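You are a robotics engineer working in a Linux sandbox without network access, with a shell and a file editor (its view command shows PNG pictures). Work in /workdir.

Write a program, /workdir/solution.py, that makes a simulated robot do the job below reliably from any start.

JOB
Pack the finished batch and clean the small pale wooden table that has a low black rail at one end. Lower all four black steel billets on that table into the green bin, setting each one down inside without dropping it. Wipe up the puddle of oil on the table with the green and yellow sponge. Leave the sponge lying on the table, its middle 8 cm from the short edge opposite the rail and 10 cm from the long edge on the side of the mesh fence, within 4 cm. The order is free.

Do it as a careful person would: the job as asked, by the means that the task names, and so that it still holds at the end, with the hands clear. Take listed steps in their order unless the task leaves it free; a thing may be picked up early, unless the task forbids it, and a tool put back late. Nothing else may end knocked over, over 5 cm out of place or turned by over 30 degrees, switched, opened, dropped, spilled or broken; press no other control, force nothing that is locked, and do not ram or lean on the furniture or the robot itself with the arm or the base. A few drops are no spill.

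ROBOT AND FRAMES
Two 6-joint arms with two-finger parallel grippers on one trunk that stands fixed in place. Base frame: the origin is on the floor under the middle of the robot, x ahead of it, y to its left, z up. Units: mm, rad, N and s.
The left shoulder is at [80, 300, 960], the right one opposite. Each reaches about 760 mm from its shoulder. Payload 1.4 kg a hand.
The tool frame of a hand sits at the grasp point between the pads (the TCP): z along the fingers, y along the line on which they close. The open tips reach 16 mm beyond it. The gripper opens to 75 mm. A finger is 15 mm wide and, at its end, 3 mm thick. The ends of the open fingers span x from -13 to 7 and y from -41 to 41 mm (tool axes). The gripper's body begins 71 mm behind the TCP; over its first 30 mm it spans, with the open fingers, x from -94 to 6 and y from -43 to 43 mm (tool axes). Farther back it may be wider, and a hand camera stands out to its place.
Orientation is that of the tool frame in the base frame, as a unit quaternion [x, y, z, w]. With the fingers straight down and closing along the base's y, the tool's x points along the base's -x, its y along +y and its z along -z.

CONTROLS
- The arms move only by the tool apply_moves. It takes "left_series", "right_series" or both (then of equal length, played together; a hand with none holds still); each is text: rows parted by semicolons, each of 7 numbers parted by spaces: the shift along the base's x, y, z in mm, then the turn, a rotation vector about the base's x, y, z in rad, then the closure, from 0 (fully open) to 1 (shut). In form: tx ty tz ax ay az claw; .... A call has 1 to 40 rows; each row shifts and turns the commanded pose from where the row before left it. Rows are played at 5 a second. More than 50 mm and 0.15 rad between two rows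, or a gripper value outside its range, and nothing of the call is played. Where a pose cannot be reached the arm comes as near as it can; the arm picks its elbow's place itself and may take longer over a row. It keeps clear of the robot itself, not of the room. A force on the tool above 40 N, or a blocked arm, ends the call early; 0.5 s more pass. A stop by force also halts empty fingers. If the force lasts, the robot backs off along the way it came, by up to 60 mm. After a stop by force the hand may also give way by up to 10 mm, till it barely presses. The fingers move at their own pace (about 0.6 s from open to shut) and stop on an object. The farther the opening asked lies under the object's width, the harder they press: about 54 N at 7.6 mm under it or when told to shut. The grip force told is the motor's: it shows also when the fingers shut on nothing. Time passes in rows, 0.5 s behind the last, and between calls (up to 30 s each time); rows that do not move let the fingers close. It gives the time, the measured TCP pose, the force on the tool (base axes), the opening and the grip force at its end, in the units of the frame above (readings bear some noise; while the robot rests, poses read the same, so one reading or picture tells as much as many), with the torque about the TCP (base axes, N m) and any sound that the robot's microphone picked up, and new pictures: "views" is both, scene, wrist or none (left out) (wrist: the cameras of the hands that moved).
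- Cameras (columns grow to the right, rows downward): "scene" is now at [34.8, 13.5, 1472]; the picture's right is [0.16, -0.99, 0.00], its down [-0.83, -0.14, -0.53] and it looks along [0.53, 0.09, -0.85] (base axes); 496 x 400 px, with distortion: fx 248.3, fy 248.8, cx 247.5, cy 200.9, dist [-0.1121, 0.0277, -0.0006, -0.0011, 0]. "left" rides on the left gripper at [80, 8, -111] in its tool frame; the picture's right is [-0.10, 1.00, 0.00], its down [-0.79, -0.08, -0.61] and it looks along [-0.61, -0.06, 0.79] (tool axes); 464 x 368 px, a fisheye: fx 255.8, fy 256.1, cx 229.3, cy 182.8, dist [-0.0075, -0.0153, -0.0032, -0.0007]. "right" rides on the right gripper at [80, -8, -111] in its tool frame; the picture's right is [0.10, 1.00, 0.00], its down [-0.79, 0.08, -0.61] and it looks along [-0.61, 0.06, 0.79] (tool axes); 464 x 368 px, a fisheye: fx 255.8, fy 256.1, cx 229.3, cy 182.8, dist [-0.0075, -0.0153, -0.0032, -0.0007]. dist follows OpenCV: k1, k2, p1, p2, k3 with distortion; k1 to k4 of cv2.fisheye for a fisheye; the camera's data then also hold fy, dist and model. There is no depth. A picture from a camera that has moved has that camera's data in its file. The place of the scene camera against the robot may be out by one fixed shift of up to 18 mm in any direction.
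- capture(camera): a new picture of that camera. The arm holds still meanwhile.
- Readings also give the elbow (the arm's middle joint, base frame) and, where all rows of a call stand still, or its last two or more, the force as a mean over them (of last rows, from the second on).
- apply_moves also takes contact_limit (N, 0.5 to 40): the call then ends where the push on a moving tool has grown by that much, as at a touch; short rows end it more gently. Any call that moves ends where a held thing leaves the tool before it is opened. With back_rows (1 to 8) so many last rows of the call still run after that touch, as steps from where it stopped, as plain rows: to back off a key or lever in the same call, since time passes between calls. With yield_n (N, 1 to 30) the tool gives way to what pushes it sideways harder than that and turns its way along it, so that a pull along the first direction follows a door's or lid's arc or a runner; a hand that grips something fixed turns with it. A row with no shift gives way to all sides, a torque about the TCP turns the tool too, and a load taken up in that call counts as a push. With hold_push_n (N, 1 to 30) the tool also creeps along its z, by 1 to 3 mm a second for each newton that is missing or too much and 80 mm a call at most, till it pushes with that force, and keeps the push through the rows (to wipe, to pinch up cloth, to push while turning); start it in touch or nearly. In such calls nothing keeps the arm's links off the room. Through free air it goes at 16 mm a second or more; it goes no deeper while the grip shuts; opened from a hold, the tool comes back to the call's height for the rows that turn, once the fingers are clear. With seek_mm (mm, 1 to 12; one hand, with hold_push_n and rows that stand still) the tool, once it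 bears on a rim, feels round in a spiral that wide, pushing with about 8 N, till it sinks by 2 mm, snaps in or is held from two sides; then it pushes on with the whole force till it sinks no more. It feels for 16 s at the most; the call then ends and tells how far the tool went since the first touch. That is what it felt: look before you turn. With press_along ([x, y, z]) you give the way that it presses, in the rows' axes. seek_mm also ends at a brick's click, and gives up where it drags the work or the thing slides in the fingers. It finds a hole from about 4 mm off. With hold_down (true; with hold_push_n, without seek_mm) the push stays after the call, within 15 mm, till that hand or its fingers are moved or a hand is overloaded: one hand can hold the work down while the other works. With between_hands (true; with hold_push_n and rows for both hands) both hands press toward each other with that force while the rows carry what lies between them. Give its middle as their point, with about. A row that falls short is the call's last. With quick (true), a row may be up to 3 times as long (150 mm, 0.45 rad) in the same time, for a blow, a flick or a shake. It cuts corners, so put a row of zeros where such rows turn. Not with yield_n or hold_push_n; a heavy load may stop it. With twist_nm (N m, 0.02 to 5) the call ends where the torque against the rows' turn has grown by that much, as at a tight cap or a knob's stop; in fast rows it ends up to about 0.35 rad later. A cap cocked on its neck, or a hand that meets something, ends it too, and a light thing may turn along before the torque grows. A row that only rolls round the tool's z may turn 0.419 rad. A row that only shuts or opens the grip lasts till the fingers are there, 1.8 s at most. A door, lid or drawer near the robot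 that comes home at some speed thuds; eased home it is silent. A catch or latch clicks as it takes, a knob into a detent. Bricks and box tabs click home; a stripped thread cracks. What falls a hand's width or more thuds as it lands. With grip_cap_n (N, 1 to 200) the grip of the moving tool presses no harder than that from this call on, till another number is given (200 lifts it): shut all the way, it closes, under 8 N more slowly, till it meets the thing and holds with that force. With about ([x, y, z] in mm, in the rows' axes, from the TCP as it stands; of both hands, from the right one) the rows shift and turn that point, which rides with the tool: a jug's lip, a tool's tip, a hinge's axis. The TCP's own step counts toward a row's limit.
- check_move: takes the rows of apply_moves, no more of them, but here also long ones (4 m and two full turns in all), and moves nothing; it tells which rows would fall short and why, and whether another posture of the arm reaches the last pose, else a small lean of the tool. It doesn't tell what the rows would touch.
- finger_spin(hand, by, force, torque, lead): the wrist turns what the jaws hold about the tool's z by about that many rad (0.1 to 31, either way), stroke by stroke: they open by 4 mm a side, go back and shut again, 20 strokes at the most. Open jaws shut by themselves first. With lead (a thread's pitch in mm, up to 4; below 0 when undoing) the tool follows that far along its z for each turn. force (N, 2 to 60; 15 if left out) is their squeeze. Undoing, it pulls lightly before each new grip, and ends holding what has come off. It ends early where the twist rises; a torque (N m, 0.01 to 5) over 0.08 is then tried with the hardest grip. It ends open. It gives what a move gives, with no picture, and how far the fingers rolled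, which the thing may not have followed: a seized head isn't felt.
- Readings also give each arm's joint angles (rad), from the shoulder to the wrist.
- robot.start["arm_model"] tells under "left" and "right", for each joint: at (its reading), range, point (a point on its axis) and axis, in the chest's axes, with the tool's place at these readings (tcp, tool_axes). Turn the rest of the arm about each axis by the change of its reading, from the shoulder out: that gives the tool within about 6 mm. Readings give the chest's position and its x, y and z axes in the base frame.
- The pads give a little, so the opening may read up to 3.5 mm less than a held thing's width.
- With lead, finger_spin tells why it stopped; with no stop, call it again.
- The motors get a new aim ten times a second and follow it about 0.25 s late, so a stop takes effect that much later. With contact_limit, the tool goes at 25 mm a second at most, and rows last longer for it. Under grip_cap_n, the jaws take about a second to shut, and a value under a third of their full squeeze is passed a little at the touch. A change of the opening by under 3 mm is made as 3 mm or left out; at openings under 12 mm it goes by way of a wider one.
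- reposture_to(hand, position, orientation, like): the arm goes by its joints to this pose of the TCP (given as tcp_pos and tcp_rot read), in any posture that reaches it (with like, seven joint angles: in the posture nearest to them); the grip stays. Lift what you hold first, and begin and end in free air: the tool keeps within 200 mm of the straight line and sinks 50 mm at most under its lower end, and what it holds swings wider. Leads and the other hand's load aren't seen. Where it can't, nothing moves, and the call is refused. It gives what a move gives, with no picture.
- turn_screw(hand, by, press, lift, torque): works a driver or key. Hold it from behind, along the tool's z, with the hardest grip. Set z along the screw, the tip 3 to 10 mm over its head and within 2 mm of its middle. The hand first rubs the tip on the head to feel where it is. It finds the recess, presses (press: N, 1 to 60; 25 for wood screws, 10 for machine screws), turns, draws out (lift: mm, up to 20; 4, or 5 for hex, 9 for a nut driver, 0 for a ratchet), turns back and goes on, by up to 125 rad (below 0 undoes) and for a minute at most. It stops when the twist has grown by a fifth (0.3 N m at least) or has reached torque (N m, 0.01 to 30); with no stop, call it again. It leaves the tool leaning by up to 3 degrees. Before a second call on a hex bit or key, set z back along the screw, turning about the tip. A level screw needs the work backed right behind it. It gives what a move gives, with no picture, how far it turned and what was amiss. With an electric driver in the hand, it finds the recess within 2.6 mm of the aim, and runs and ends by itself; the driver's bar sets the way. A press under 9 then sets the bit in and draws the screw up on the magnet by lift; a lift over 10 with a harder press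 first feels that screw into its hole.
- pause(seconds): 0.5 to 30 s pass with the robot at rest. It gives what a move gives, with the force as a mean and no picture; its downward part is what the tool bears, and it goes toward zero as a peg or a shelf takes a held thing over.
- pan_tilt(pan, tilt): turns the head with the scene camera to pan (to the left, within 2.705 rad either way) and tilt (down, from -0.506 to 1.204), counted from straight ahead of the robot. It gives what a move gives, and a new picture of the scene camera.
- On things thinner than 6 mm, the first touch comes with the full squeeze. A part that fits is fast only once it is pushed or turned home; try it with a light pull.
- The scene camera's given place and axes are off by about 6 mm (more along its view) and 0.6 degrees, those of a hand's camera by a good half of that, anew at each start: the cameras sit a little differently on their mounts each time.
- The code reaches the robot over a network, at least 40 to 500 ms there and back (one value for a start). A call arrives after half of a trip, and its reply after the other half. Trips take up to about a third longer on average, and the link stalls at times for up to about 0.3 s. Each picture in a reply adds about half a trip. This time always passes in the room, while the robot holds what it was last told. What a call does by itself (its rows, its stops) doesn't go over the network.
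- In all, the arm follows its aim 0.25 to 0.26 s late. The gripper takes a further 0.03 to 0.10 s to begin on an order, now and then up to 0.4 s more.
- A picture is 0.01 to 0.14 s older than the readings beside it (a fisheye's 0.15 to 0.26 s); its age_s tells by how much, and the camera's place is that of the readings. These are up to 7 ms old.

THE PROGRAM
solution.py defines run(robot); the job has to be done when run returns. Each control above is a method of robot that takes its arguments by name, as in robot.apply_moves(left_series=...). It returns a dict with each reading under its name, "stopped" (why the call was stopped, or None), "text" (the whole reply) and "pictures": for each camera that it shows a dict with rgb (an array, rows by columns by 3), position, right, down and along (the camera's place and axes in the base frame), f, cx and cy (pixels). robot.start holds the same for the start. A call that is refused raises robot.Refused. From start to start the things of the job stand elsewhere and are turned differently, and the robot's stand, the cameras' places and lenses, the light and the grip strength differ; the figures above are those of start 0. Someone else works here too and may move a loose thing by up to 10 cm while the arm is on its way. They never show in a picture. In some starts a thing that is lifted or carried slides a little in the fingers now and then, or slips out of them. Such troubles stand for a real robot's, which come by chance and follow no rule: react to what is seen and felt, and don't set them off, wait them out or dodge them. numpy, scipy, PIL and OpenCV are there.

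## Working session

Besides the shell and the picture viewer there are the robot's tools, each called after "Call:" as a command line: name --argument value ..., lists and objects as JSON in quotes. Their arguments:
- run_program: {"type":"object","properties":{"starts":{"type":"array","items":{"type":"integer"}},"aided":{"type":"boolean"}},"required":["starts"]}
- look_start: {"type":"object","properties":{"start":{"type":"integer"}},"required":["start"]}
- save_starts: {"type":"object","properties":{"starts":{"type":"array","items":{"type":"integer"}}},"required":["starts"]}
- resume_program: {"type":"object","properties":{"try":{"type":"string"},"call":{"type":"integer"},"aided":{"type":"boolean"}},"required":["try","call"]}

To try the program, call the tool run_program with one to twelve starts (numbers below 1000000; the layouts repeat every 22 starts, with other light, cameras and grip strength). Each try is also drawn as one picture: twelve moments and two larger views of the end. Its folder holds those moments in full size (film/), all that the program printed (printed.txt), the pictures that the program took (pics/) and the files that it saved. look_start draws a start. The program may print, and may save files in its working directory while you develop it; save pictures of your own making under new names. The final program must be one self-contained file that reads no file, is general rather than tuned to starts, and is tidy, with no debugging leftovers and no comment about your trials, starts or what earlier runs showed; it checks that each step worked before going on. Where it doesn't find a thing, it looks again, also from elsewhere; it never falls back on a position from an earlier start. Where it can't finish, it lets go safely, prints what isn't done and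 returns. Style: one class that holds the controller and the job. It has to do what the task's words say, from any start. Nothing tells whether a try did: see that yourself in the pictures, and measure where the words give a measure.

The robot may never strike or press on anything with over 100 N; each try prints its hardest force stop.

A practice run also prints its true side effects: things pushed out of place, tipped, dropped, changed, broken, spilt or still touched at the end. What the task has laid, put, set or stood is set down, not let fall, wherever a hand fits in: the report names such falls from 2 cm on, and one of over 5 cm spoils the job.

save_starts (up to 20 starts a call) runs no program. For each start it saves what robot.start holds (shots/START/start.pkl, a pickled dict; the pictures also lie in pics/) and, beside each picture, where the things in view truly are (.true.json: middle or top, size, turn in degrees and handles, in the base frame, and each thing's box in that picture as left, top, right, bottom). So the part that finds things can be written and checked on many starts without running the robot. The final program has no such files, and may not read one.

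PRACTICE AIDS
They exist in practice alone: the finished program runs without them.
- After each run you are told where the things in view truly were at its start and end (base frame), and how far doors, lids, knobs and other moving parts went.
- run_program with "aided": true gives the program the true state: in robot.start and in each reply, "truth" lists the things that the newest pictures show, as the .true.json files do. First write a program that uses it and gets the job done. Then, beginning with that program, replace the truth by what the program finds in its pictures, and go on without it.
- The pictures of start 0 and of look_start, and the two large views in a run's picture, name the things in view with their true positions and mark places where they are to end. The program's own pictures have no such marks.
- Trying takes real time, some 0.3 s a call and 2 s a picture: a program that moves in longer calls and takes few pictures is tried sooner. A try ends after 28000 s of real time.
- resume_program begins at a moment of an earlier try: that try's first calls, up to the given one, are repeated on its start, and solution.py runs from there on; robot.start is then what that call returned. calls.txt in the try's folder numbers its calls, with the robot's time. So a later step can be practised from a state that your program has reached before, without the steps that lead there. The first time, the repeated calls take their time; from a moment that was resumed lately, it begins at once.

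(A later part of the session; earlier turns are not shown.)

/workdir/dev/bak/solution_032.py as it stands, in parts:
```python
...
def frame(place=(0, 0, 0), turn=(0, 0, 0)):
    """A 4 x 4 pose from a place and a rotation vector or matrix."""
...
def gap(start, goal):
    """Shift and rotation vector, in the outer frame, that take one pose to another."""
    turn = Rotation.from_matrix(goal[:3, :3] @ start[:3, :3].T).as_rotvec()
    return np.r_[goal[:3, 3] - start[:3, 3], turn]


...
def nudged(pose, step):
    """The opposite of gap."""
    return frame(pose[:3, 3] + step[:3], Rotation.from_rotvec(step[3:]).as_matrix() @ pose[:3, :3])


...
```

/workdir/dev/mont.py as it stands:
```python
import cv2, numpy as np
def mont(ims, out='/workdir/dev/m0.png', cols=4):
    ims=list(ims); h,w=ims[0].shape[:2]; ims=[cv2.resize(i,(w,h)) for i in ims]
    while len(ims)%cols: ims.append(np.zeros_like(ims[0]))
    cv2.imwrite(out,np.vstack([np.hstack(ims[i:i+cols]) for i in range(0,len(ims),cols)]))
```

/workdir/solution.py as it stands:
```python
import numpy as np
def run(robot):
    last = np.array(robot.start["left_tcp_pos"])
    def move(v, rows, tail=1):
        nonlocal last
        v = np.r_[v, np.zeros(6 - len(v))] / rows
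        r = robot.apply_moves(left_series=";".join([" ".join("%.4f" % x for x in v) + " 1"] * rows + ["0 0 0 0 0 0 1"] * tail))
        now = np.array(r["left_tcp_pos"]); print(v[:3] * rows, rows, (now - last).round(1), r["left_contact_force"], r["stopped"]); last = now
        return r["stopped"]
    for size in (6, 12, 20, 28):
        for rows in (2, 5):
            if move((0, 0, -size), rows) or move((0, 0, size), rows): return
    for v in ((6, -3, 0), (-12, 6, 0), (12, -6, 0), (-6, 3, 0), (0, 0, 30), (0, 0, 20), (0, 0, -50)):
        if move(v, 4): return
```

Call:
resume_program --try "033_start219" --call 91 --aided true

```text
start 219: the program ran to its end; ended at 128 s after 11 calls; force stops 0; side effects: billet is still touched; sponge was laid on the spill, not wiped over it; picture: runs/041_start219/film.png
truly, at the start (base frame, mm): ground steel billet middle [369.0, -167.0, 736.0], turned 90.0 degrees; pass bin middle [580.0, 30.0, 782.0], turned 90.0 degrees; ground steel billet middle [371.0, -91.0, 736.0], turned 90.0 degrees; ground steel billet middle [366.0, -14.0, 736.0], turned 90.0 degrees; ground steel billet middle [356.0, 93.0, 736.0], turned 90.0 degrees; sponge middle [510.0, -160.0, 736.0]; billet table top [505.0, -62.0, 720.0], turned 90.0 degrees; short T-handle hex key middle [681.0, -508.0, 902.0], turned 125.0 degrees; spare clamp jaw middle [631.0, -522.0, 1141.0], turned 88.0 degrees; crumpled white rag middle [658.0, -575.0, 1040.0], its own corners [[695.0, -623.0, 1012.0], [704.0, -561.0, 1016.0], [634.0, -548.0, 1012.0], [623.0, -591.0, 1018.0]], 43% lying open; bent T-handle hex key middle [737.0, -510.0, 872.0], turned 110.0 degrees
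truly, at the end (base frame, mm): ground steel billet middle [639.0, 63.0, 740.0], turned 90.0 degrees; pass bin middle [580.0, 30.0, 782.0], turned 90.0 degrees; ground steel billet middle [602.0, 17.0, 812.0], turned 91.0 degrees; ground steel billet middle [366.0, -14.0, 736.0], turned 90.0 degrees; ground steel billet middle [356.0, 93.0, 736.0], turned 90.0 degrees; sponge middle [510.0, -160.0, 736.0]; billet table top [505.0, -62.0, 720.0], turned 90.0 degrees; flared steel billet middle [865.0, -180.0, 738.0], turned -173.0 degrees; short T-handle hex key middle [681.0, -508.0, 902.0], turned 125.0 degrees; spare clamp jaw middle [631.0, -522.0, 1141.0], turned 88.0 degrees; crumpled white rag middle [658.0, -575.0, 1040.0], its own corners [[695.0, -623.0, 1012.0], [704.0, -561.0, 1016.0], [634.0, -548.0, 1012.0], [623.0, -591.0, 1018.0]], 43% lying open; raw steel billet middle [992.0, -83.0, 740.0], turned 88.0 degrees; spare clamp jaw middle [661.0, -565.0, 1156.0], turned 98.0 degrees; bent T-handle hex key middle [737.0, -510.0, 872.0], turned 110.0 degrees; raw steel billet middle [998.0, -127.0, 740.0], turned 91.0 degrees; raw billet tray middle [995.0, -135.0, 728.0], turned 90.0 degrees
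[ 0.  0. -6.] 2 [ -0.6   0.3 -16.2] [9.6, -5.4, -7.3] None
[0. 0. 6.] 2 [ 1.2 -1.  18. ] [-7.3, 3.4, -9.2] None
[ 0.  0. -6.] 5 [ -2.    1.3 -19.7] [10.2, -5.6, -6.7] None
[0. 0. 6.] 5 [ 2.9 -1.3 20.9] [-6.8, 4.0, -9.5] None
[  0.   0. -12.] 2 [ -4.7   2.7 -34.3] [9.9, -5.0, -7.4] None
[ 0.  0. 12.] 2 [ 6.4 -3.6 36.2] [6.5, -4.4, -6.0] None
[  0.   0. -12.] 5 [ -5.1   2.6 -29.3] [10.8, -5.5, -6.8] None
[ 0.  0. 12.] 5 [ 2.8 -1.4 29.6] [-9.4, 4.9, -8.6] None
[  0.   0. -20.] 2 [ -5.1   3.1 -45.8] [11.8, -6.3, -7.7] None
[ 0.  0. 20.] 2 [ 7.4 -3.8 51.8] [-11.9, 7.2, -9.0] None
[  0.   0. -20.] 5 [-29.7  15.5 -89.1] [0.8, -1.2, -6.3] stopped in row 6 (left hand): the arm was blocked; the commanded pose is now the measured one
```

```bash
cd /workdir && cp dev/bak/solution_032.py solution.py; cat > dev/t48.py <<'EOF'
exec(open('/workdir/dev/lib.py').read())
import os
for run in sorted(glob.glob('runs/0*')):
    if run[5:8]<'019' or not os.path.exists(run+'/log.pkl'): continue
    try: L=pickle.load(open(run+'/log.pkl','rb'))
    except Exception: continue
    if 'arm_model' not in L[0][2]: continue
    P=lambda r,a: frame(r[a+'_tcp_pos'],Rotation.from_quat(r[a+'_tcp_rot']).as_matrix())
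    cmd={a:P(L[0][2],a) for a in ('left','right')}; G=[]; ok={a:True for a in cmd}
    for n,(name,k,r) in enumerate(L):
        if name!='apply_moves': continue
        for a in cmd:
            s=k.get(a+'_series')
            if not s: continue
            for row in s.split(';'): cmd[a]=nudged(cmd[a],np.array(row.split(),float)[:6])
            if r['stopped'] or 'out of reach' in r['text']: ok[a]=False
            if ok[a]:
                g=gap(P(r,a),cmd[a]); G.append((np.linalg.norm(g[:3]),np.linalg.norm(g[3:]),n))
    G=np.array(G); print(run[5:],'max gap %.0f mm at %d, rot %.2f'%(G[:,0].max(),G[G[:,0].argmax(),2],G[:,1].max()),'n>45:',(G[:,0]>45).sum())
EOF
python dev/t48.py
```

```text
019_start14 max gap 63 mm at 65, rot 0.17 n>45: 17
019_start15 max gap 56 mm at 93, rot 0.16 n>45: 11
019_start16 max gap 54 mm at 78, rot 0.15 n>45: 12
019_start17 max gap 49 mm at 81, rot 0.15 n>45: 5
019_start18 max gap 55 mm at 98, rot 0.16 n>45: 12
019_start19 max gap 56 mm at 106, rot 0.14 n>45: 11
019_start20 max gap 55 mm at 119, rot 0.16 n>45: 13
019_start22 max gap 48 mm at 80, rot 0.13 n>45: 7
019_start23 max gap 54 mm at 42, rot 0.15 n>45: 10
019_start43 max gap 77 mm at 67, rot 0.21 n>45: 26
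020_start43 max gap 54 mm at 4, rot 0.14 n>45: 3
021_start22 max gap 54 mm at 107, rot 0.14 n>45: 7
021_start24 max gap 55 mm at 63, rot 0.16 n>45: 16
021_start25 max gap 66 mm at 117, rot 0.16 n>45: 18
021_start26 max gap 65 mm at 98, rot 0.17 n>45: 21
021_start43 max gap 72 mm at 41, rot 0.20 n>45: 14
021_start6 max gap 55 mm at 105, rot 0.15 n>45: 12
022_start6 max gap 38 mm at 25, rot 0.09 n>45: 0
023_start27 max gap 57 mm at 61, rot 0.16 n>45: 15
023_start28 max gap 56 mm at 178, rot 0.17 n>45: 17
023_start29 max gap 64 mm at 113, rot 0.16 n>45: 9
023_start30 max gap 55 mm at 60, rot 0.16 n>45: 5
023_start31 max gap 59 mm at 97, rot 0.17 n>45: 18
023_start32 max gap 64 mm at 69, rot 0.16 n>45: 15
024_start33 max gap 58 mm at 119, rot 0.15 n>45: 14
024_start34 max gap 60 mm at 884, rot 0.14 n>45: 58
024_start35 max gap 44 mm at 419, rot 0.12 n>45: 0
024_start36 max gap 51 mm at 86, rot 0.14 n>45: 6
024_start37 max gap 51 mm at 90, rot 0.15 n>45: 7
024_start38 max gap 57 mm at 87, rot 0.17 n>45: 12
029_start113 max gap 57 mm at 171, rot 0.14 n>45: 9
029_start120 max gap 55 mm at 214, rot 0.14 n>45: 14
029_start153 max gap 75 mm at 46, rot 0.20 n>45: 32
030_start113 max gap 59 mm at 357, rot 0.16 n>45: 12
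030_start120 max gap 69 mm at 208, rot 0.16 n>45: 17
031_start113 max gap 55 mm at 149, rot 0.15 n>45: 12
031_start120 max gap 55 mm at 156, rot 0.18 n>45: 10
031_start153 max gap 74 mm at 56, rot 0.21 n>45: 29
031_start33 max gap 58 mm at 150, rot 0.16 n>45: 15
034_start219 max gap 77 mm at 120, rot 0.21 n>45: 36
```

```bash
cd /workdir && cmp solution.py dev/bak/solution_032.py && echo same && wc solution.py && grep -n -i -E "truth|pickle|open\(|imwrite|\.save" solution.py; ls | tail -30; cat dev/oil3.py
```

```text
same
 1387  8590 70508 solution.py
__pycache__
dev
pics
runs
shots
solution.py
src
start0
import sys,glob,json,cv2,numpy as np
sys.path.insert(0,'/workdir')
tiles=[]
for run in sys.argv[1:]:
    fs=sorted(glob.glob(f'/workdir/runs/{run}/pics/*scene.png'))
    row=[]
    for f in (fs[1] if len(fs)>2 else fs[0],fs[-1]):
        im=cv2.imread(f); row.append(cv2.resize(im[130:310,170:330],None,fx=2,fy=2,interpolation=cv2.INTER_CUBIC))
    t=np.hstack(row); cv2.putText(t,run,(5,18),0,.6,(0,0,255),2); tiles.append(t)
while len(tiles)%3: tiles.append(np.zeros_like(tiles[0]))
cv2.imwrite('/workdir/dev/m0.png',np.vstack([np.hstack(tiles[i:i+3]) for i in range(0,len(tiles),3)]))
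```

Call:
run_program --starts '[300,305,310,315,320,325,329,334,339,344]'

```text
start 300: the program ran to its end; ended at 399 s after 319 calls; force stops 0; side effects: none; picture: runs/042_start300/film.png
truly, at the start (base frame, mm): ground steel billet middle [319.0, -117.0, 736.0], turned 90.0 degrees; pass bin middle [530.0, 80.0, 782.0], turned 90.0 degrees; ground steel billet middle [321.0, -41.0, 736.0], turned 90.0 degrees; ground steel billet middle [316.0, 36.0, 736.0], turned 90.0 degrees; ground steel billet middle [306.0, 143.0, 736.0], turned 90.0 degrees; sponge middle [460.0, -110.0, 736.0]; billet table top [455.0, -12.0, 720.0], turned 90.0 degrees; short T-handle hex key middle [631.0, -458.0, 902.0], turned 125.0 degrees; bent T-handle hex key middle [687.0, -460.0, 872.0], turned 110.0 degrees; crumpled white rag middle [608.0, -525.0, 1040.0], its own corners [[645.0, -573.0, 1012.0], [654.0, -511.0, 1016.0], [584.0, -498.0, 1012.0], [573.0, -541.0, 1018.0]], 43% lying open; spare clamp jaw middle [581.0, -472.0, 1141.0], turned 88.0 degrees; long T-handle hex key middle [759.0, -453.0, 827.0], turned 102.0 degrees; spare clamp jaw middle [611.0, -515.0, 1156.0], turned 98.0 degrees; spare clamp jaw middle [592.0, -560.0, 1152.0], turned 125.0 degrees
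truly, at the end (base frame, mm): ground steel billet middle [584.0, 47.0, 740.0], turned 89.0 degrees; pass bin middle [530.0, 80.0, 782.0], turned 90.0 degrees; ground steel billet middle [478.0, 113.0, 740.0], turned 90.0 degrees; ground steel billet middle [586.0, 115.0, 740.0], turned 90.0 degrees; ground steel billet middle [478.0, 49.0, 740.0], turned 90.0 degrees; sponge middle [324.0, -81.0, 736.0]; billet table top [455.0, -12.0, 720.0], turned 90.0 degrees; short T-handle hex key middle [631.0, -458.0, 902.0], turned 125.0 degrees; crumpled white rag middle [608.0, -525.0, 1040.0], its own corners [[645.0, -573.0, 1012.0], [654.0, -511.0, 1016.0], [584.0, -498.0, 1012.0], [573.0, -541.0, 1018.0]], 43% lying open; spare clamp jaw middle [581.0, -472.0, 1141.0], turned 88.0 degrees; bent T-handle hex key middle [687.0, -460.0, 872.0], turned 110.0 degrees; spare clamp jaw middle [611.0, -515.0, 1156.0], turned 98.0 degrees; spare clamp jaw middle [592.0, -560.0, 1152.0], turned 125.0 degrees
Setback: the billet is no longer where it was.

start 305: the program ran to its end; ended at 436 s after 330 calls; force stops 0; side effects: none; picture: runs/042_start305/film.png
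truly, at the start (base frame, mm): ground steel billet middle [319.0, -117.0, 736.0], turned 90.0 degrees; pass bin middle [530.0, 80.0, 782.0], turned 90.0 degrees; ground steel billet middle [321.0, -41.0, 736.0], turned 90.0 degrees; ground steel billet middle [316.0, 36.0, 736.0], turned 90.0 degrees; ground steel billet middle [306.0, 143.0, 736.0], turned 90.0 degrees; sponge middle [460.0, -110.0, 736.0]; billet table top [455.0, -12.0, 720.0], turned 90.0 degrees; short T-handle hex key middle [631.0, -458.0, 902.0], turned 125.0 degrees; bent T-handle hex key middle [687.0, -460.0, 872.0], turned 110.0 degrees; crumpled white rag middle [608.0, -525.0, 1040.0], its own corners [[645.0, -573.0, 1012.0], [654.0, -511.0, 1016.0], [584.0, -498.0, 1012.0], [573.0, -541.0, 1018.0]], 43% lying open; long T-handle hex key middle [759.0, -453.0, 827.0], turned 102.0 degrees
truly, at the end (base frame, mm): ground steel billet middle [584.0, 47.0, 740.0], turned 90.0 degrees; pass bin middle [530.0, 80.0, 782.0], turned 90.0 degrees; ground steel billet middle [583.0, 112.0, 740.0], turned 92.0 degrees; ground steel billet middle [475.0, 114.0, 740.0], turned 90.0 degrees; ground steel billet middle [479.0, 47.0, 740.0], turned 90.0 degrees; sponge middle [321.0, -83.0, 736.0]; billet table top [455.0, -12.0, 720.0], turned 90.0 degrees; short T-handle hex key middle [631.0, -458.0, 902.0], turned 125.0 degrees; crumpled white rag middle [608.0, -525.0, 1040.0], its own corners [[645.0, -573.0, 1012.0], [654.0, -511.0, 1016.0], [584.0, -498.0, 1012.0], [573.0, -541.0, 1018.0]], 43% lying open; spare clamp jaw middle [581.0, -472.0, 1141.0], turned 88.0 degrees; bent T-handle hex key middle [687.0, -460.0, 872.0], turned 110.0 degrees; spare clamp jaw middle [611.0,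 -515.0, 1156.0], turned 98.0 degrees; spare clamp jaw middle [592.0, -560.0, 1152.0], turned 125.0 degrees

start 310: the program ran to its end; ended at 429 s after 268 calls; force stops 0; side effects: none; picture: runs/042_start310/film.png
truly, at the start (base frame, mm): ground steel billet middle [319.0, -117.0, 736.0], turned 90.0 degrees; pass bin middle [530.0, 80.0, 782.0], turned 90.0 degrees; ground steel billet middle [321.0, -41.0, 736.0], turned 90.0 degrees; ground steel billet middle [316.0, 36.0, 736.0], turned 90.0 degrees; ground steel billet middle [306.0, 143.0, 736.0], turned 90.0 degrees; sponge middle [460.0, -110.0, 736.0]; billet table top [455.0, -12.0, 720.0], turned 90.0 degrees; short T-handle hex key middle [631.0, -458.0, 902.0], turned 125.0 degrees; bent T-handle hex key middle [687.0, -460.0, 872.0], turned 110.0 degrees; crumpled white rag middle [608.0, -525.0, 1040.0], its own corners [[645.0, -573.0, 1012.0], [654.0, -511.0, 1016.0], [584.0, -498.0, 1012.0], [573.0, -541.0, 1018.0]], 43% lying open; spare clamp jaw middle [581.0, -472.0, 1141.0], turned 88.0 degrees; long T-handle hex key middle [759.0, -453.0, 827.0], turned 102.0 degrees; spare clamp jaw middle [611.0, -515.0, 1156.0], turned 98.0 degrees; spare clamp jaw middle [592.0, -560.0, 1152.0], turned 125.0 degrees
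truly, at the end (base frame, mm): ground steel billet middle [581.0, 49.0, 740.0], turned 92.0 degrees; pass bin middle [530.0, 80.0, 782.0], turned 90.0 degrees; ground steel billet middle [581.0, 111.0, 740.0], turned 89.0 degrees; ground steel billet middle [477.0, 115.0, 740.0], turned 90.0 degrees; ground steel billet middle [477.0, 47.0, 740.0], turned 90.0 degrees; sponge middle [323.0, -86.0, 736.0]; billet table top [455.0, -12.0, 720.0], turned 90.0 degrees; short T-handle hex key middle [631.0, -458.0, 902.0], turned 125.0 degrees; spare clamp jaw middle [581.0, -472.0, 1141.0], turned 88.0 degrees; crumpled white rag middle [608.0, -525.0, 1040.0], its own corners [[645.0, -573.0, 1012.0], [654.0, -511.0, 1016.0], [584.0, -498.0, 1012.0], [573.0, -541.0, 1018.0]], 43% lying open; bent T-handle hex key middle [687.0, -460.0, 872.0], turned 110.0 degrees; spare clamp jaw middle [611.0, -515.0, 1156.0], turned 98.0 degrees; spare clamp jaw middle [592.0, -560.0, 1152.0], turned 125.0 degrees

start 315: the program ran to its end; ended at 325 s after 272 calls; force stops 0; side effects: none; picture: runs/042_start315/film.png
truly, at the start (base frame, mm): ground steel billet middle [319.0, -117.0, 736.0], turned 90.0 degrees; pass bin middle [530.0, 80.0, 782.0], turned 90.0 degrees; ground steel billet middle [321.0, -41.0, 736.0], turned 90.0 degrees; ground steel billet middle [316.0, 36.0, 736.0], turned 90.0 degrees; ground steel billet middle [306.0, 143.0, 736.0], turned 90.0 degrees; sponge middle [460.0, -110.0, 736.0]; billet table top [455.0, -12.0, 720.0], turned 90.0 degrees; short T-handle hex key middle [631.0, -458.0, 902.0], turned 125.0 degrees; bent T-handle hex key middle [687.0, -460.0, 872.0], turned 110.0 degrees; crumpled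 white rag middle [608.0, -525.0, 1040.0], its own corners [[645.0, -573.0, 1012.0], [654.0, -511.0, 1016.0], [584.0, -498.0, 1012.0], [573.0, -541.0, 1018.0]], 43% lying open; long T-handle hex key middle [759.0, -453.0, 827.0], turned 102.0 degrees
truly, at the end (base frame, mm): ground steel billet middle [587.0, 45.0, 740.0], turned 90.0 degrees; pass bin middle [530.0, 80.0, 782.0], turned 90.0 degrees; ground steel billet middle [587.0, 112.0, 740.0], turned 90.0 degrees; ground steel billet middle [477.0, 110.0, 740.0], turned 90.0 degrees; ground steel billet middle [476.0, 46.0, 740.0], turned 89.0 degrees; sponge middle [325.0, -81.0, 736.0]; billet table top [455.0, -12.0, 720.0], turned 90.0 degrees; short T-handle hex key middle [631.0, -458.0, 902.0], turned 125.0 degrees; crumpled white rag middle [608.0, -525.0, 1040.0], its own corners [[645.0, -573.0, 1012.0], [654.0, -511.0, 1016.0], [584.0, -498.0, 1012.0], [573.0, -541.0, 1018.0]], 43% lying open; spare clamp jaw middle [581.0, -472.0, 1141.0], turned 88.0 degrees; bent T-handle hex key middle [687.0, -460.0, 872.0], turned 110.0 degrees; spare clamp jaw middle [611.0, -515.0, 1156.0], turned 98.0 degrees; spare clamp jaw middle [592.0, -560.0, 1152.0], turned 125.0 degrees

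start 320: the program ran to its end; ended at 521 s after 337 calls; force stops 0; side effects: none; picture: runs/042_start320/film.png
truly, at the start (base frame, mm): ground steel billet middle [319.0, -117.0, 736.0], turned 90.0 degrees; pass bin middle [530.0, 80.0, 782.0], turned 90.0 degrees; ground steel billet middle [321.0, -41.0, 736.0], turned 90.0 degrees; ground steel billet middle [316.0, 36.0, 736.0], turned 90.0 degrees; ground steel billet middle [306.0, 143.0, 736.0], turned 90.0 degrees; sponge middle [460.0, -110.0, 736.0]; billet table top [455.0, -12.0, 720.0], turned 90.0 degrees; short T-handle hex key middle [631.0, -458.0, 902.0], turned 125.0 degrees; bent T-handle hex key middle [687.0, -460.0, 872.0], turned 110.0 degrees; crumpled white rag middle [608.0, -525.0, 1040.0], its own corners [[645.0, -573.0, 1012.0], [654.0, -511.0, 1016.0], [584.0, -498.0, 1012.0], [573.0, -541.0, 1018.0]], 43% lying open; spare clamp jaw middle [581.0, -472.0, 1141.0], turned 88.0 degrees; long T-handle hex key middle [759.0, -453.0, 827.0], turned 102.0 degrees; spare clamp jaw middle [611.0, -515.0, 1156.0], turned 98.0 degrees; spare clamp jaw middle [592.0, -560.0, 1152.0], turned 125.0 degrees
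truly, at the end (base frame, mm): ground steel billet middle [583.0, 114.0, 740.0], turned 90.0 degrees; pass bin middle [530.0, 80.0, 782.0], turned 90.0 degrees; ground steel billet middle [587.0, 54.0, 740.0], turned 89.0 degrees; ground steel billet middle [475.0, 48.0, 740.0], turned 90.0 degrees; ground steel billet middle [478.0, 115.0, 740.0], turned 90.0 degrees; sponge middle [325.0, -82.0, 736.0]; billet table top [455.0, -12.0, 720.0], turned 90.0 degrees; short T-handle hex key middle [631.0, -458.0, 902.0], turned 125.0 degrees; spare clamp jaw middle [581.0, -472.0, 1141.0], turned 88.0 degrees; crumpled white rag middle [608.0, -525.0, 1040.0], its own corners [[645.0, -573.0, 1012.0], [654.0, -511.0, 1016.0], [584.0, -498.0, 1012.0], [573.0, -541.0, 1018.0]], 43% lying open; spare clamp jaw middle [611.0, -515.0, 1156.0], turned 98.0 degrees; spare clamp jaw middle [592.0, -560.0, 1152.0], turned 125.0 degrees; bent T-handle hex key middle [687.0, -460.0, 872.0], turned 110.0 degrees

start 325: the program ran to its end; ended at 455 s after 303 calls; force stops 0; side effects: none; picture: runs/042_start325/film.png
truly, at the start (base frame, mm): ground steel billet middle [319.0, -117.0, 736.0], turned 90.0 degrees; pass bin middle [530.0, 80.0, 782.0], turned 90.0 degrees; ground steel billet middle [321.0, -41.0, 736.0], turned 90.0 degrees; ground steel billet middle [316.0, 36.0, 736.0], turned 90.0 degrees; ground steel billet middle [306.0, 143.0, 736.0], turned 90.0 degrees; sponge middle [460.0, -110.0, 736.0]; billet table top [455.0, -12.0, 720.0], turned 90.0 degrees; short T-handle hex key middle [631.0, -458.0, 902.0], turned 125.0 degrees; bent T-handle hex key middle [687.0, -460.0, 872.0], turned 110.0 degrees; crumpled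 white rag middle [608.0, -525.0, 1040.0], its own corners [[645.0, -573.0, 1012.0], [654.0, -511.0, 1016.0], [584.0, -498.0, 1012.0], [573.0, -541.0, 1018.0]], 43% lying open; spare clamp jaw middle [581.0, -472.0, 1141.0], turned 88.0 degrees; long T-handle hex key middle [759.0, -453.0, 827.0], turned 102.0 degrees; spare clamp jaw middle [611.0, -515.0, 1156.0], turned 98.0 degrees; spare clamp jaw middle [592.0, -560.0, 1152.0], turned 125.0 degrees
truly, at the end (base frame, mm): ground steel billet middle [583.0, 45.0, 740.0], turned 90.0 degrees; pass bin middle [530.0, 80.0, 782.0], turned 90.0 degrees; ground steel billet middle [586.0, 117.0, 740.0], turned 90.0 degrees; ground steel billet middle [478.0, 49.0, 740.0], turned 90.0 degrees; ground steel billet middle [478.0, 111.0, 740.0], turned 91.0 degrees; sponge middle [324.0, -81.0, 736.0]; billet table top [455.0, -12.0, 720.0], turned 90.0 degrees; short T-handle hex key middle [631.0, -458.0, 902.0], turned 125.0 degrees; crumpled white rag middle [608.0, -525.0, 1040.0], its own corners [[645.0, -573.0, 1012.0], [654.0, -511.0, 1016.0], [584.0, -498.0, 1012.0], [573.0, -541.0, 1018.0]], 43% lying open; spare clamp jaw middle [581.0, -472.0, 1141.0], turned 88.0 degrees; bent T-handle hex key middle [687.0, -460.0, 872.0], turned 110.0 degrees; spare clamp jaw middle [611.0, -515.0, 1156.0], turned 98.0 degrees; spare clamp jaw middle [592.0, -560.0, 1152.0], turned 125.0 degrees

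start 329: the program ran to its end; ended at 374 s after 272 calls; force stops 0; side effects: none; picture: runs/042_start329/film.png
truly, at the start (base frame, mm): ground steel billet middle [369.0, -167.0, 736.0], turned 90.0 degrees; pass bin middle [580.0, 30.0, 782.0], turned 90.0 degrees; ground steel billet middle [371.0, -91.0, 736.0], turned 90.0 degrees; ground steel billet middle [366.0, -14.0, 736.0], turned 90.0 degrees; ground steel billet middle [356.0, 93.0, 736.0], turned 90.0 degrees; sponge middle [510.0, -160.0, 736.0]; billet table top [505.0, -62.0, 720.0], turned 90.0 degrees; short T-handle hex key middle [681.0, -508.0, 902.0], turned 125.0 degrees; spare clamp jaw middle [631.0, -522.0, 1141.0], turned 88.0 degrees; crumpled white rag middle [658.0, -575.0, 1040.0], its own corners [[695.0, -623.0, 1012.0], [704.0, -561.0, 1016.0], [634.0, -548.0, 1012.0], [623.0, -591.0, 1018.0]], 43% lying open; bent T-handle hex key middle [737.0, -510.0, 872.0], turned 110.0 degrees
truly, at the end (base frame, mm): ground steel billet middle [636.0, 62.0, 740.0], turned 90.0 degrees; pass bin middle [580.0, 30.0, 782.0], turned 90.0 degrees; ground steel billet middle [526.0, 59.0, 740.0], turned 90.0 degrees; ground steel billet middle [639.0, -2.0, 740.0], turned 90.0 degrees; ground steel billet middle [527.0, -3.0, 740.0], turned 90.0 degrees; sponge middle [371.0, -131.0, 736.0]; billet table top [505.0, -62.0, 720.0], turned 90.0 degrees; short T-handle hex key middle [681.0, -508.0, 902.0], turned 125.0 degrees; crumpled white rag middle [658.0, -575.0, 1040.0], its own corners [[695.0, -623.0, 1012.0], [704.0, -561.0, 1016.0], [634.0, -548.0, 1012.0], [623.0, -591.0, 1018.0]], 43% lying open; spare clamp jaw middle [631.0, -522.0, 1141.0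], turned 88.0 degrees; spare clamp jaw middle [661.0, -565.0, 1156.0], turned 98.0 degrees; bent T-handle hex key middle [737.0, -510.0, 872.0], turned 110.0 degrees; spare clamp jaw middle [642.0, -610.0, 1152.0], turned 125.0 degrees

start 334: the program ran to its end; ended at 388 s after 315 calls; force stops 0; side effects: none; picture: runs/042_start334/film.png
truly, at the start (base frame, mm): ground steel billet middle [319.0, -117.0, 736.0], turned 90.0 degrees; pass bin middle [530.0, 80.0, 782.0], turned 90.0 degrees; ground steel billet middle [321.0, -41.0, 736.0], turned 90.0 degrees; ground steel billet middle [316.0, 36.0, 736.0], turned 90.0 degrees; ground steel billet middle [306.0, 143.0, 736.0], turned 90.0 degrees; sponge middle [460.0, -110.0, 736.0]; billet table top [455.0, -12.0, 720.0], turned 90.0 degrees; short T-handle hex key middle [631.0, -458.0, 902.0], turned 125.0 degrees; bent T-handle hex key middle [687.0, -460.0, 872.0], turned 110.0 degrees; crumpled white rag middle [608.0, -525.0, 1040.0], its own corners [[645.0, -573.0, 1012.0], [654.0, -511.0, 1016.0], [584.0, -498.0, 1012.0], [573.0, -541.0, 1018.0]], 43% lying open; spare clamp jaw middle [581.0, -472.0, 1141.0], turned 88.0 degrees; long T-handle hex key middle [759.0, -453.0, 827.0], turned 102.0 degrees; spare clamp jaw middle [611.0, -515.0, 1156.0], turned 98.0 degrees; spare clamp jaw middle [592.0, -560.0, 1152.0], turned 125.0 degrees
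truly, at the end (base frame, mm): ground steel billet middle [585.0, 52.0, 740.0], turned 91.0 degrees; pass bin middle [530.0, 80.0, 782.0], turned 90.0 degrees; ground steel billet middle [585.0, 109.0, 740.0], turned 91.0 degrees; ground steel billet middle [475.0, 114.0, 740.0], turned 90.0 degrees; ground steel billet middle [477.0, 46.0, 740.0], turned 90.0 degrees; sponge middle [323.0, -83.0, 736.0]; billet table top [455.0, -12.0, 720.0], turned 90.0 degrees; short T-handle hex key middle [631.0, -458.0, 902.0], turned 125.0 degrees; crumpled white rag middle [608.0, -525.0, 1040.0], its own corners [[645.0, -573.0, 1012.0], [654.0, -511.0, 1016.0], [584.0, -498.0, 1012.0], [573.0, -541.0, 1018.0]], 43% lying open; spare clamp jaw middle [581.0, -472.0, 1141.0], turned 88.0 degrees; bent T-handle hex key middle [687.0, -460.0, 872.0], turned 110.0 degrees; spare clamp jaw middle [611.0, -515.0, 1156.0], turned 98.0 degrees; spare clamp jaw middle [592.0, -560.0, 1152.0], turned 125.0 degrees

start 339: the program ran to its end; ended at 391 s after 330 calls; force stops 0; side effects: none; picture: runs/042_start339/film.png
truly, at the start (base frame, mm): ground steel billet middle [319.0, -117.0, 736.0], turned 90.0 degrees; pass bin middle [530.0, 80.0, 782.0], turned 90.0 degrees; ground steel billet middle [321.0, -41.0, 736.0], turned 90.0 degrees; ground steel billet middle [316.0, 36.0, 736.0], turned 90.0 degrees; ground steel billet middle [306.0, 143.0, 736.0], turned 90.0 degrees; sponge middle [460.0, -110.0, 736.0]; billet table top [455.0, -12.0, 720.0], turned 90.0 degrees
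truly, at the end (base frame, mm): ground steel billet middle [583.0, 48.0, 740.0], turned 90.0 degrees; pass bin middle [530.0, 80.0, 782.0], turned 90.0 degrees; ground steel billet middle [584.0, 115.0, 740.0], turned 90.0 degrees; ground steel billet middle [478.0, 47.0, 740.0], turned 90.0 degrees; ground steel billet middle [478.0, 111.0, 740.0], turned 90.0 degrees; sponge middle [325.0, -83.0, 736.0]; billet table top [455.0, -12.0, 720.0], turned 90.0 degrees; short T-handle hex key middle [631.0, -458.0, 902.0], turned 125.0 degrees; crumpled white rag middle [608.0, -525.0, 1040.0], its own corners [[645.0, -573.0, 1012.0], [654.0, -511.0, 1016.0], [584.0, -498.0, 1012.0], [573.0, -541.0, 1018.0]], 43% lying open; spare clamp jaw middle [581.0, -472.0, 1141.0], turned 88.0 degrees; bent T-handle hex key middle [687.0, -460.0, 872.0], turned 110.0 degrees; spare clamp jaw middle [611.0, -515.0, 1156.0], turned 98.0 degrees; spare clamp jaw middle [592.0, -560.0, 1152.0], turned 125.0 degrees

start 344: the program ran to its end; ended at 371 s after 293 calls; force stops 0; side effects: none; picture: runs/042_start344/film.png
truly, at the start (base frame, mm): ground steel billet middle [319.0, -117.0, 736.0], turned 90.0 degrees; pass bin middle [530.0, 80.0, 782.0], turned 90.0 degrees; ground steel billet middle [321.0, -41.0, 736.0], turned 90.0 degrees; ground steel billet middle [316.0, 36.0, 736.0], turned 90.0 degrees; ground steel billet middle [306.0, 143.0, 736.0], turned 90.0 degrees; sponge middle [460.0, -110.0, 736.0]; billet table top [455.0, -12.0, 720.0], turned 90.0 degrees; short T-handle hex key middle [631.0, -458.0, 902.0], turned 125.0 degrees; bent T-handle hex key middle [687.0, -460.0, 872.0], turned 110.0 degrees; crumpled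 white rag middle [608.0, -525.0, 1040.0], its own corners [[645.0, -573.0, 1012.0], [654.0, -511.0, 1016.0], [584.0, -498.0, 1012.0], [573.0, -541.0, 1018.0]], 43% lying open; spare clamp jaw middle [581.0, -472.0, 1141.0], turned 88.0 degrees; long T-handle hex key middle [759.0, -453.0, 827.0], turned 102.0 degrees; spare clamp jaw middle [611.0, -515.0, 1156.0], turned 98.0 degrees; spare clamp jaw middle [592.0, -560.0, 1152.0], turned 125.0 degrees
truly, at the end (base frame, mm): ground steel billet middle [583.0, 46.0, 740.0], turned 89.0 degrees; pass bin middle [530.0, 80.0, 782.0], turned 90.0 degrees; ground steel billet middle [586.0, 116.0, 740.0], turned 90.0 degrees; ground steel billet middle [477.0, 115.0, 740.0], turned 89.0 degrees; ground steel billet middle [479.0, 46.0, 740.0], turned 91.0 degrees; sponge middle [323.0, -83.0, 736.0]; billet table top [455.0, -12.0, 720.0], turned 90.0 degrees; short T-handle hex key middle [631.0, -458.0, 902.0], turned 125.0 degrees; crumpled white rag middle [608.0, -525.0, 1040.0], its own corners [[645.0, -573.0, 1012.0], [654.0, -511.0, 1016.0], [584.0, -498.0, 1012.0], [573.0, -541.0, 1018.0]], 43% lying open; spare clamp jaw middle [581.0, -472.0, 1141.0], turned 88.0 degrees; bent T-handle hex key middle [687.0, -460.0, 872.0], turned 110.0 degrees; spare clamp jaw middle [611.0, -515.0, 1156.0], turned 98.0 degrees; spare clamp jaw middle [592.0, -560.0, 1152.0], turned 125.0 degrees; long T-handle hex key middle [759.0, -453.0, 827.0], turned 102.0 degrees
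```

```bash
cd /workdir && for d in runs/042_start*; do echo "== $d"; cat $d/printed.txt; grep -i -c -E "blocked" $d/calls.txt; done; python dev/oil3.py $(ls runs | grep '^042_'); cmp solution.py dev/bak/solution_032.py && echo same
```

```text
== runs/042_start300
Setback: the billet is no longer where it was.
0
== runs/042_start305
0
== runs/042_start310
0
== runs/042_start315
0
== runs/042_start320
0
== runs/042_start325
0
== runs/042_start329
0
== runs/042_start334
0
== runs/042_start339
0
== runs/042_start344
0
same
```

View /workdir/dev/m0.png

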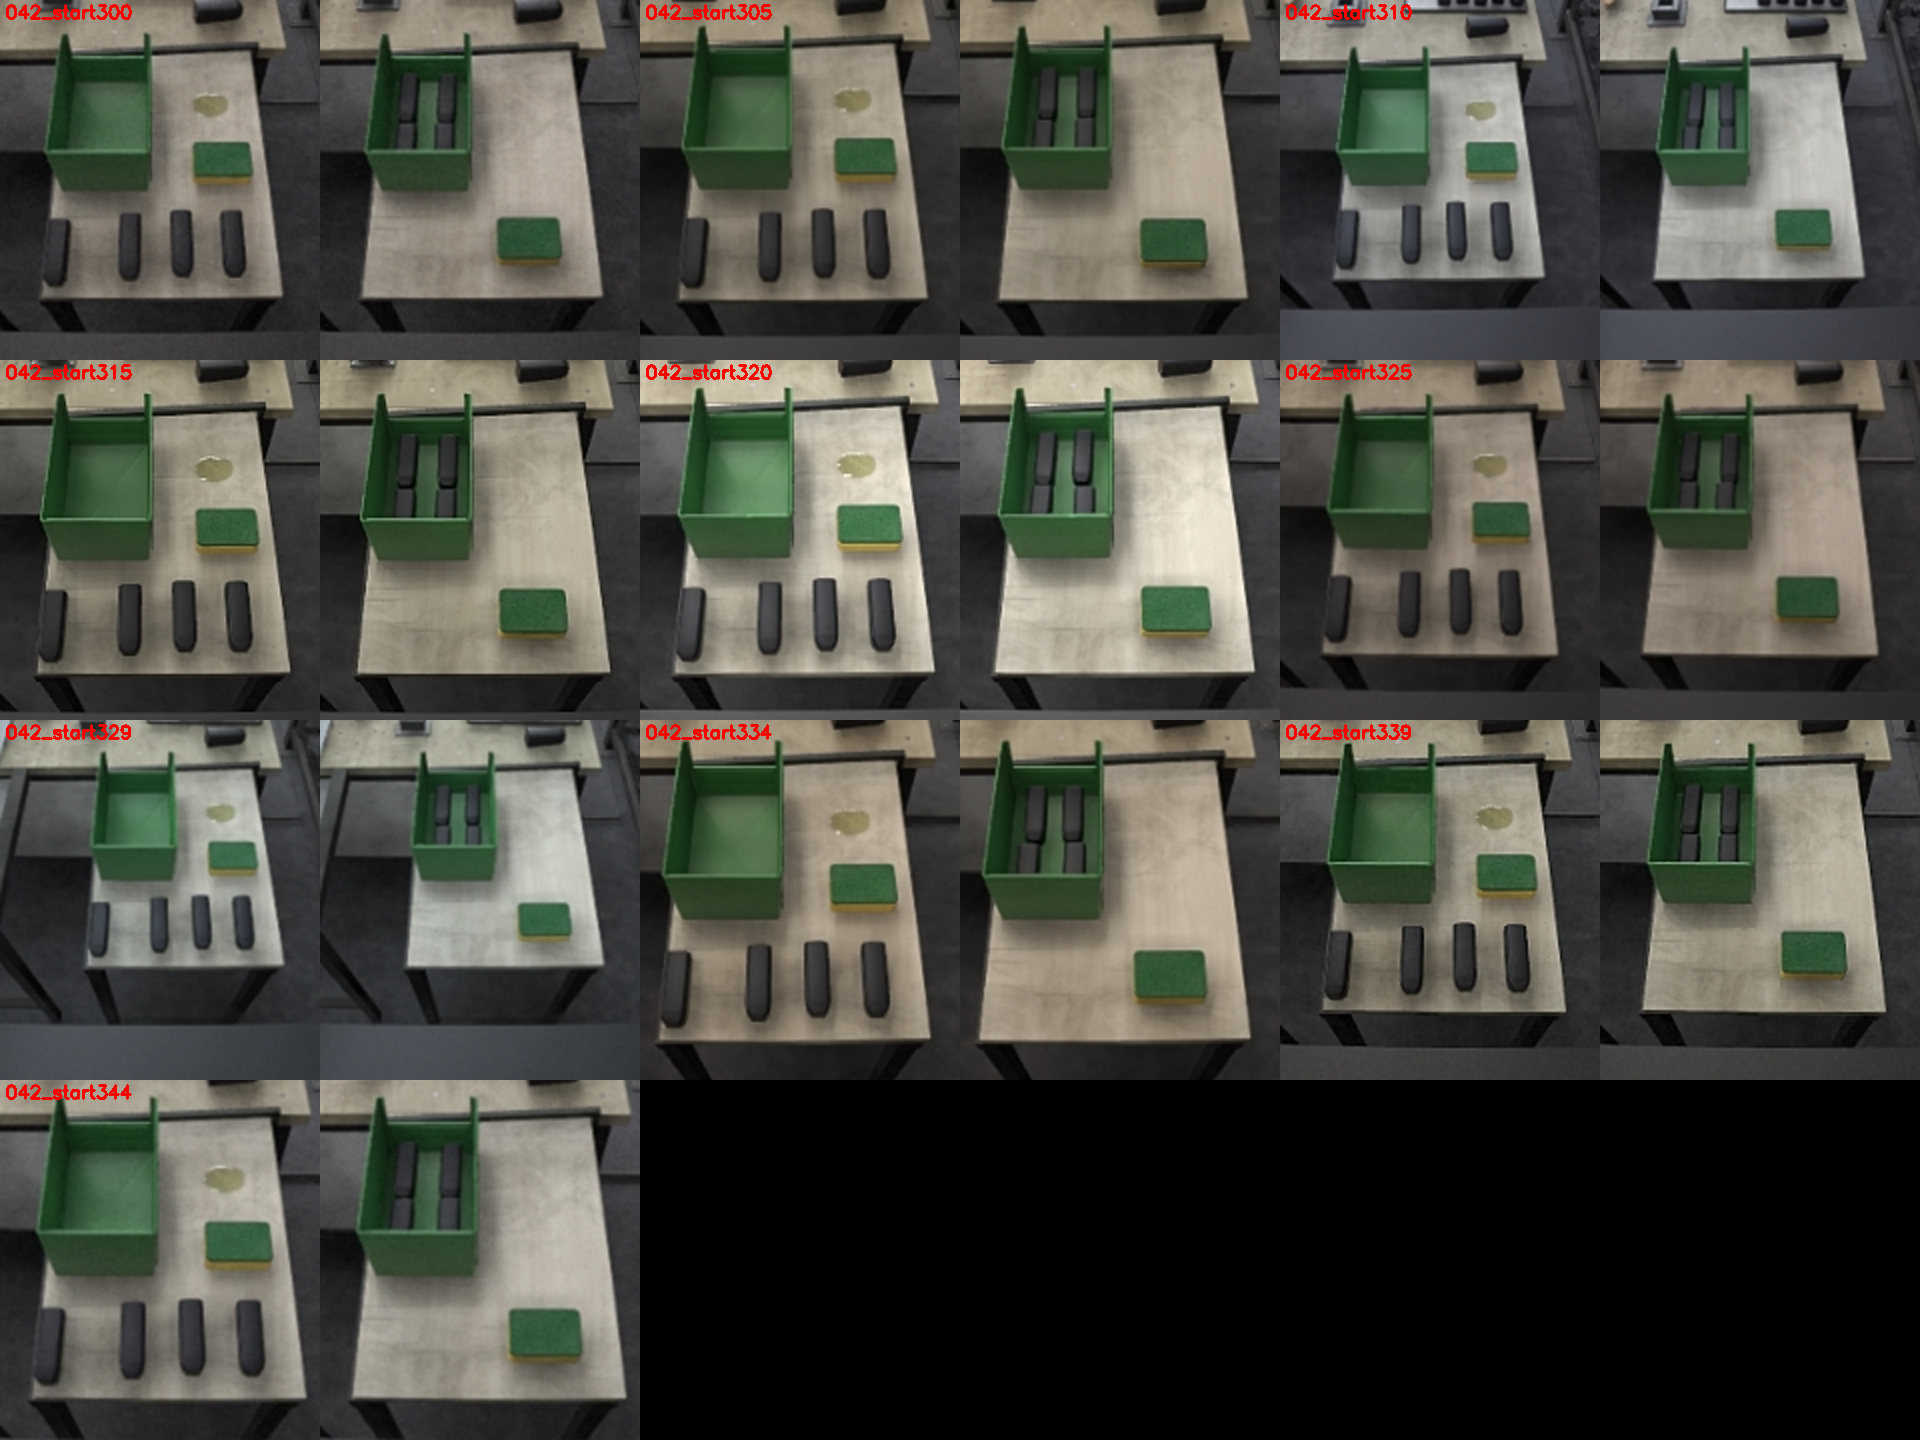

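View /workdir/runs/042_start329/film.png

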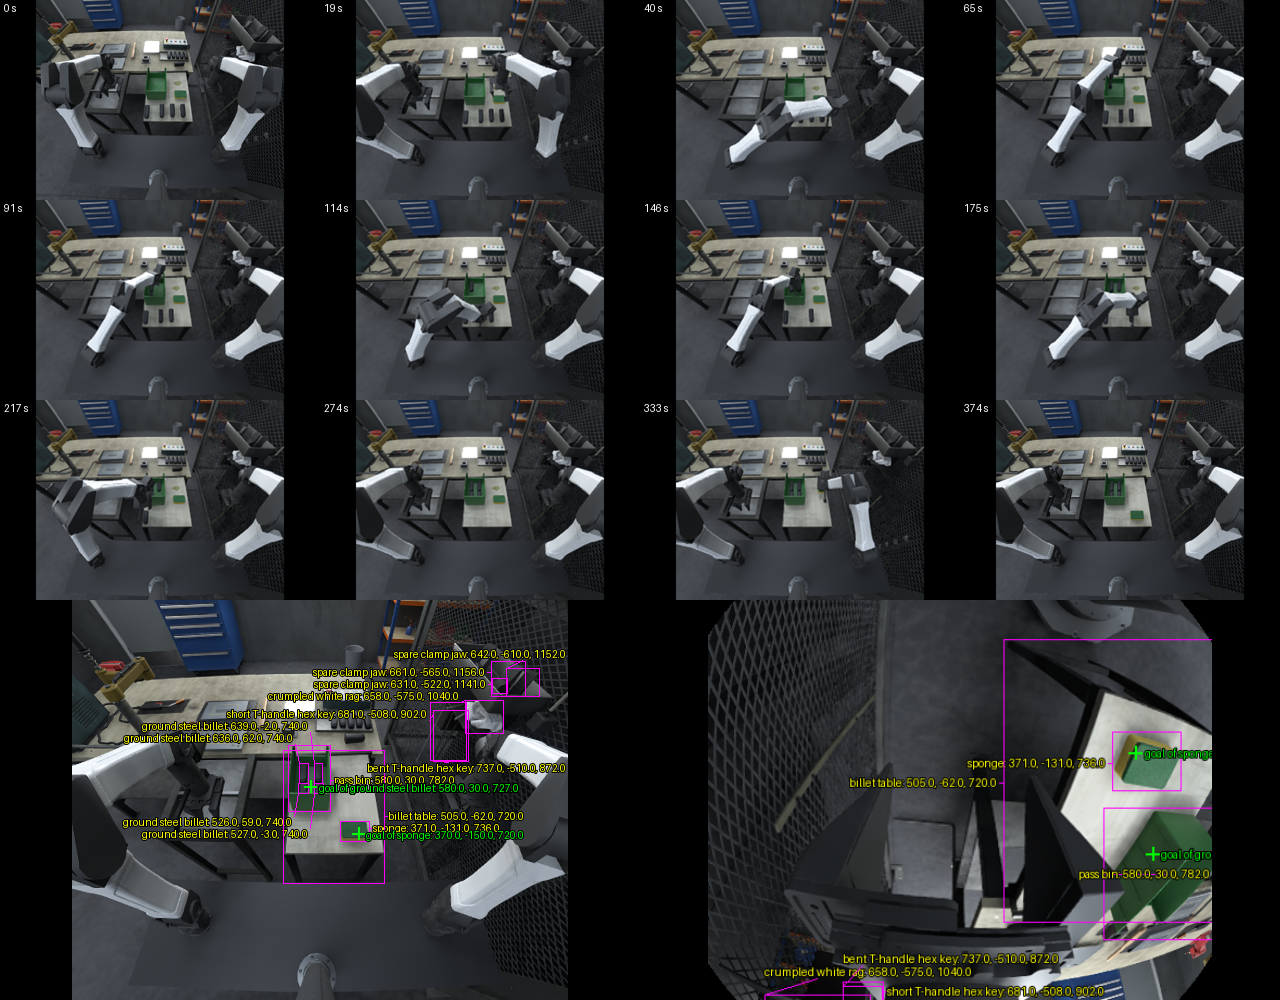

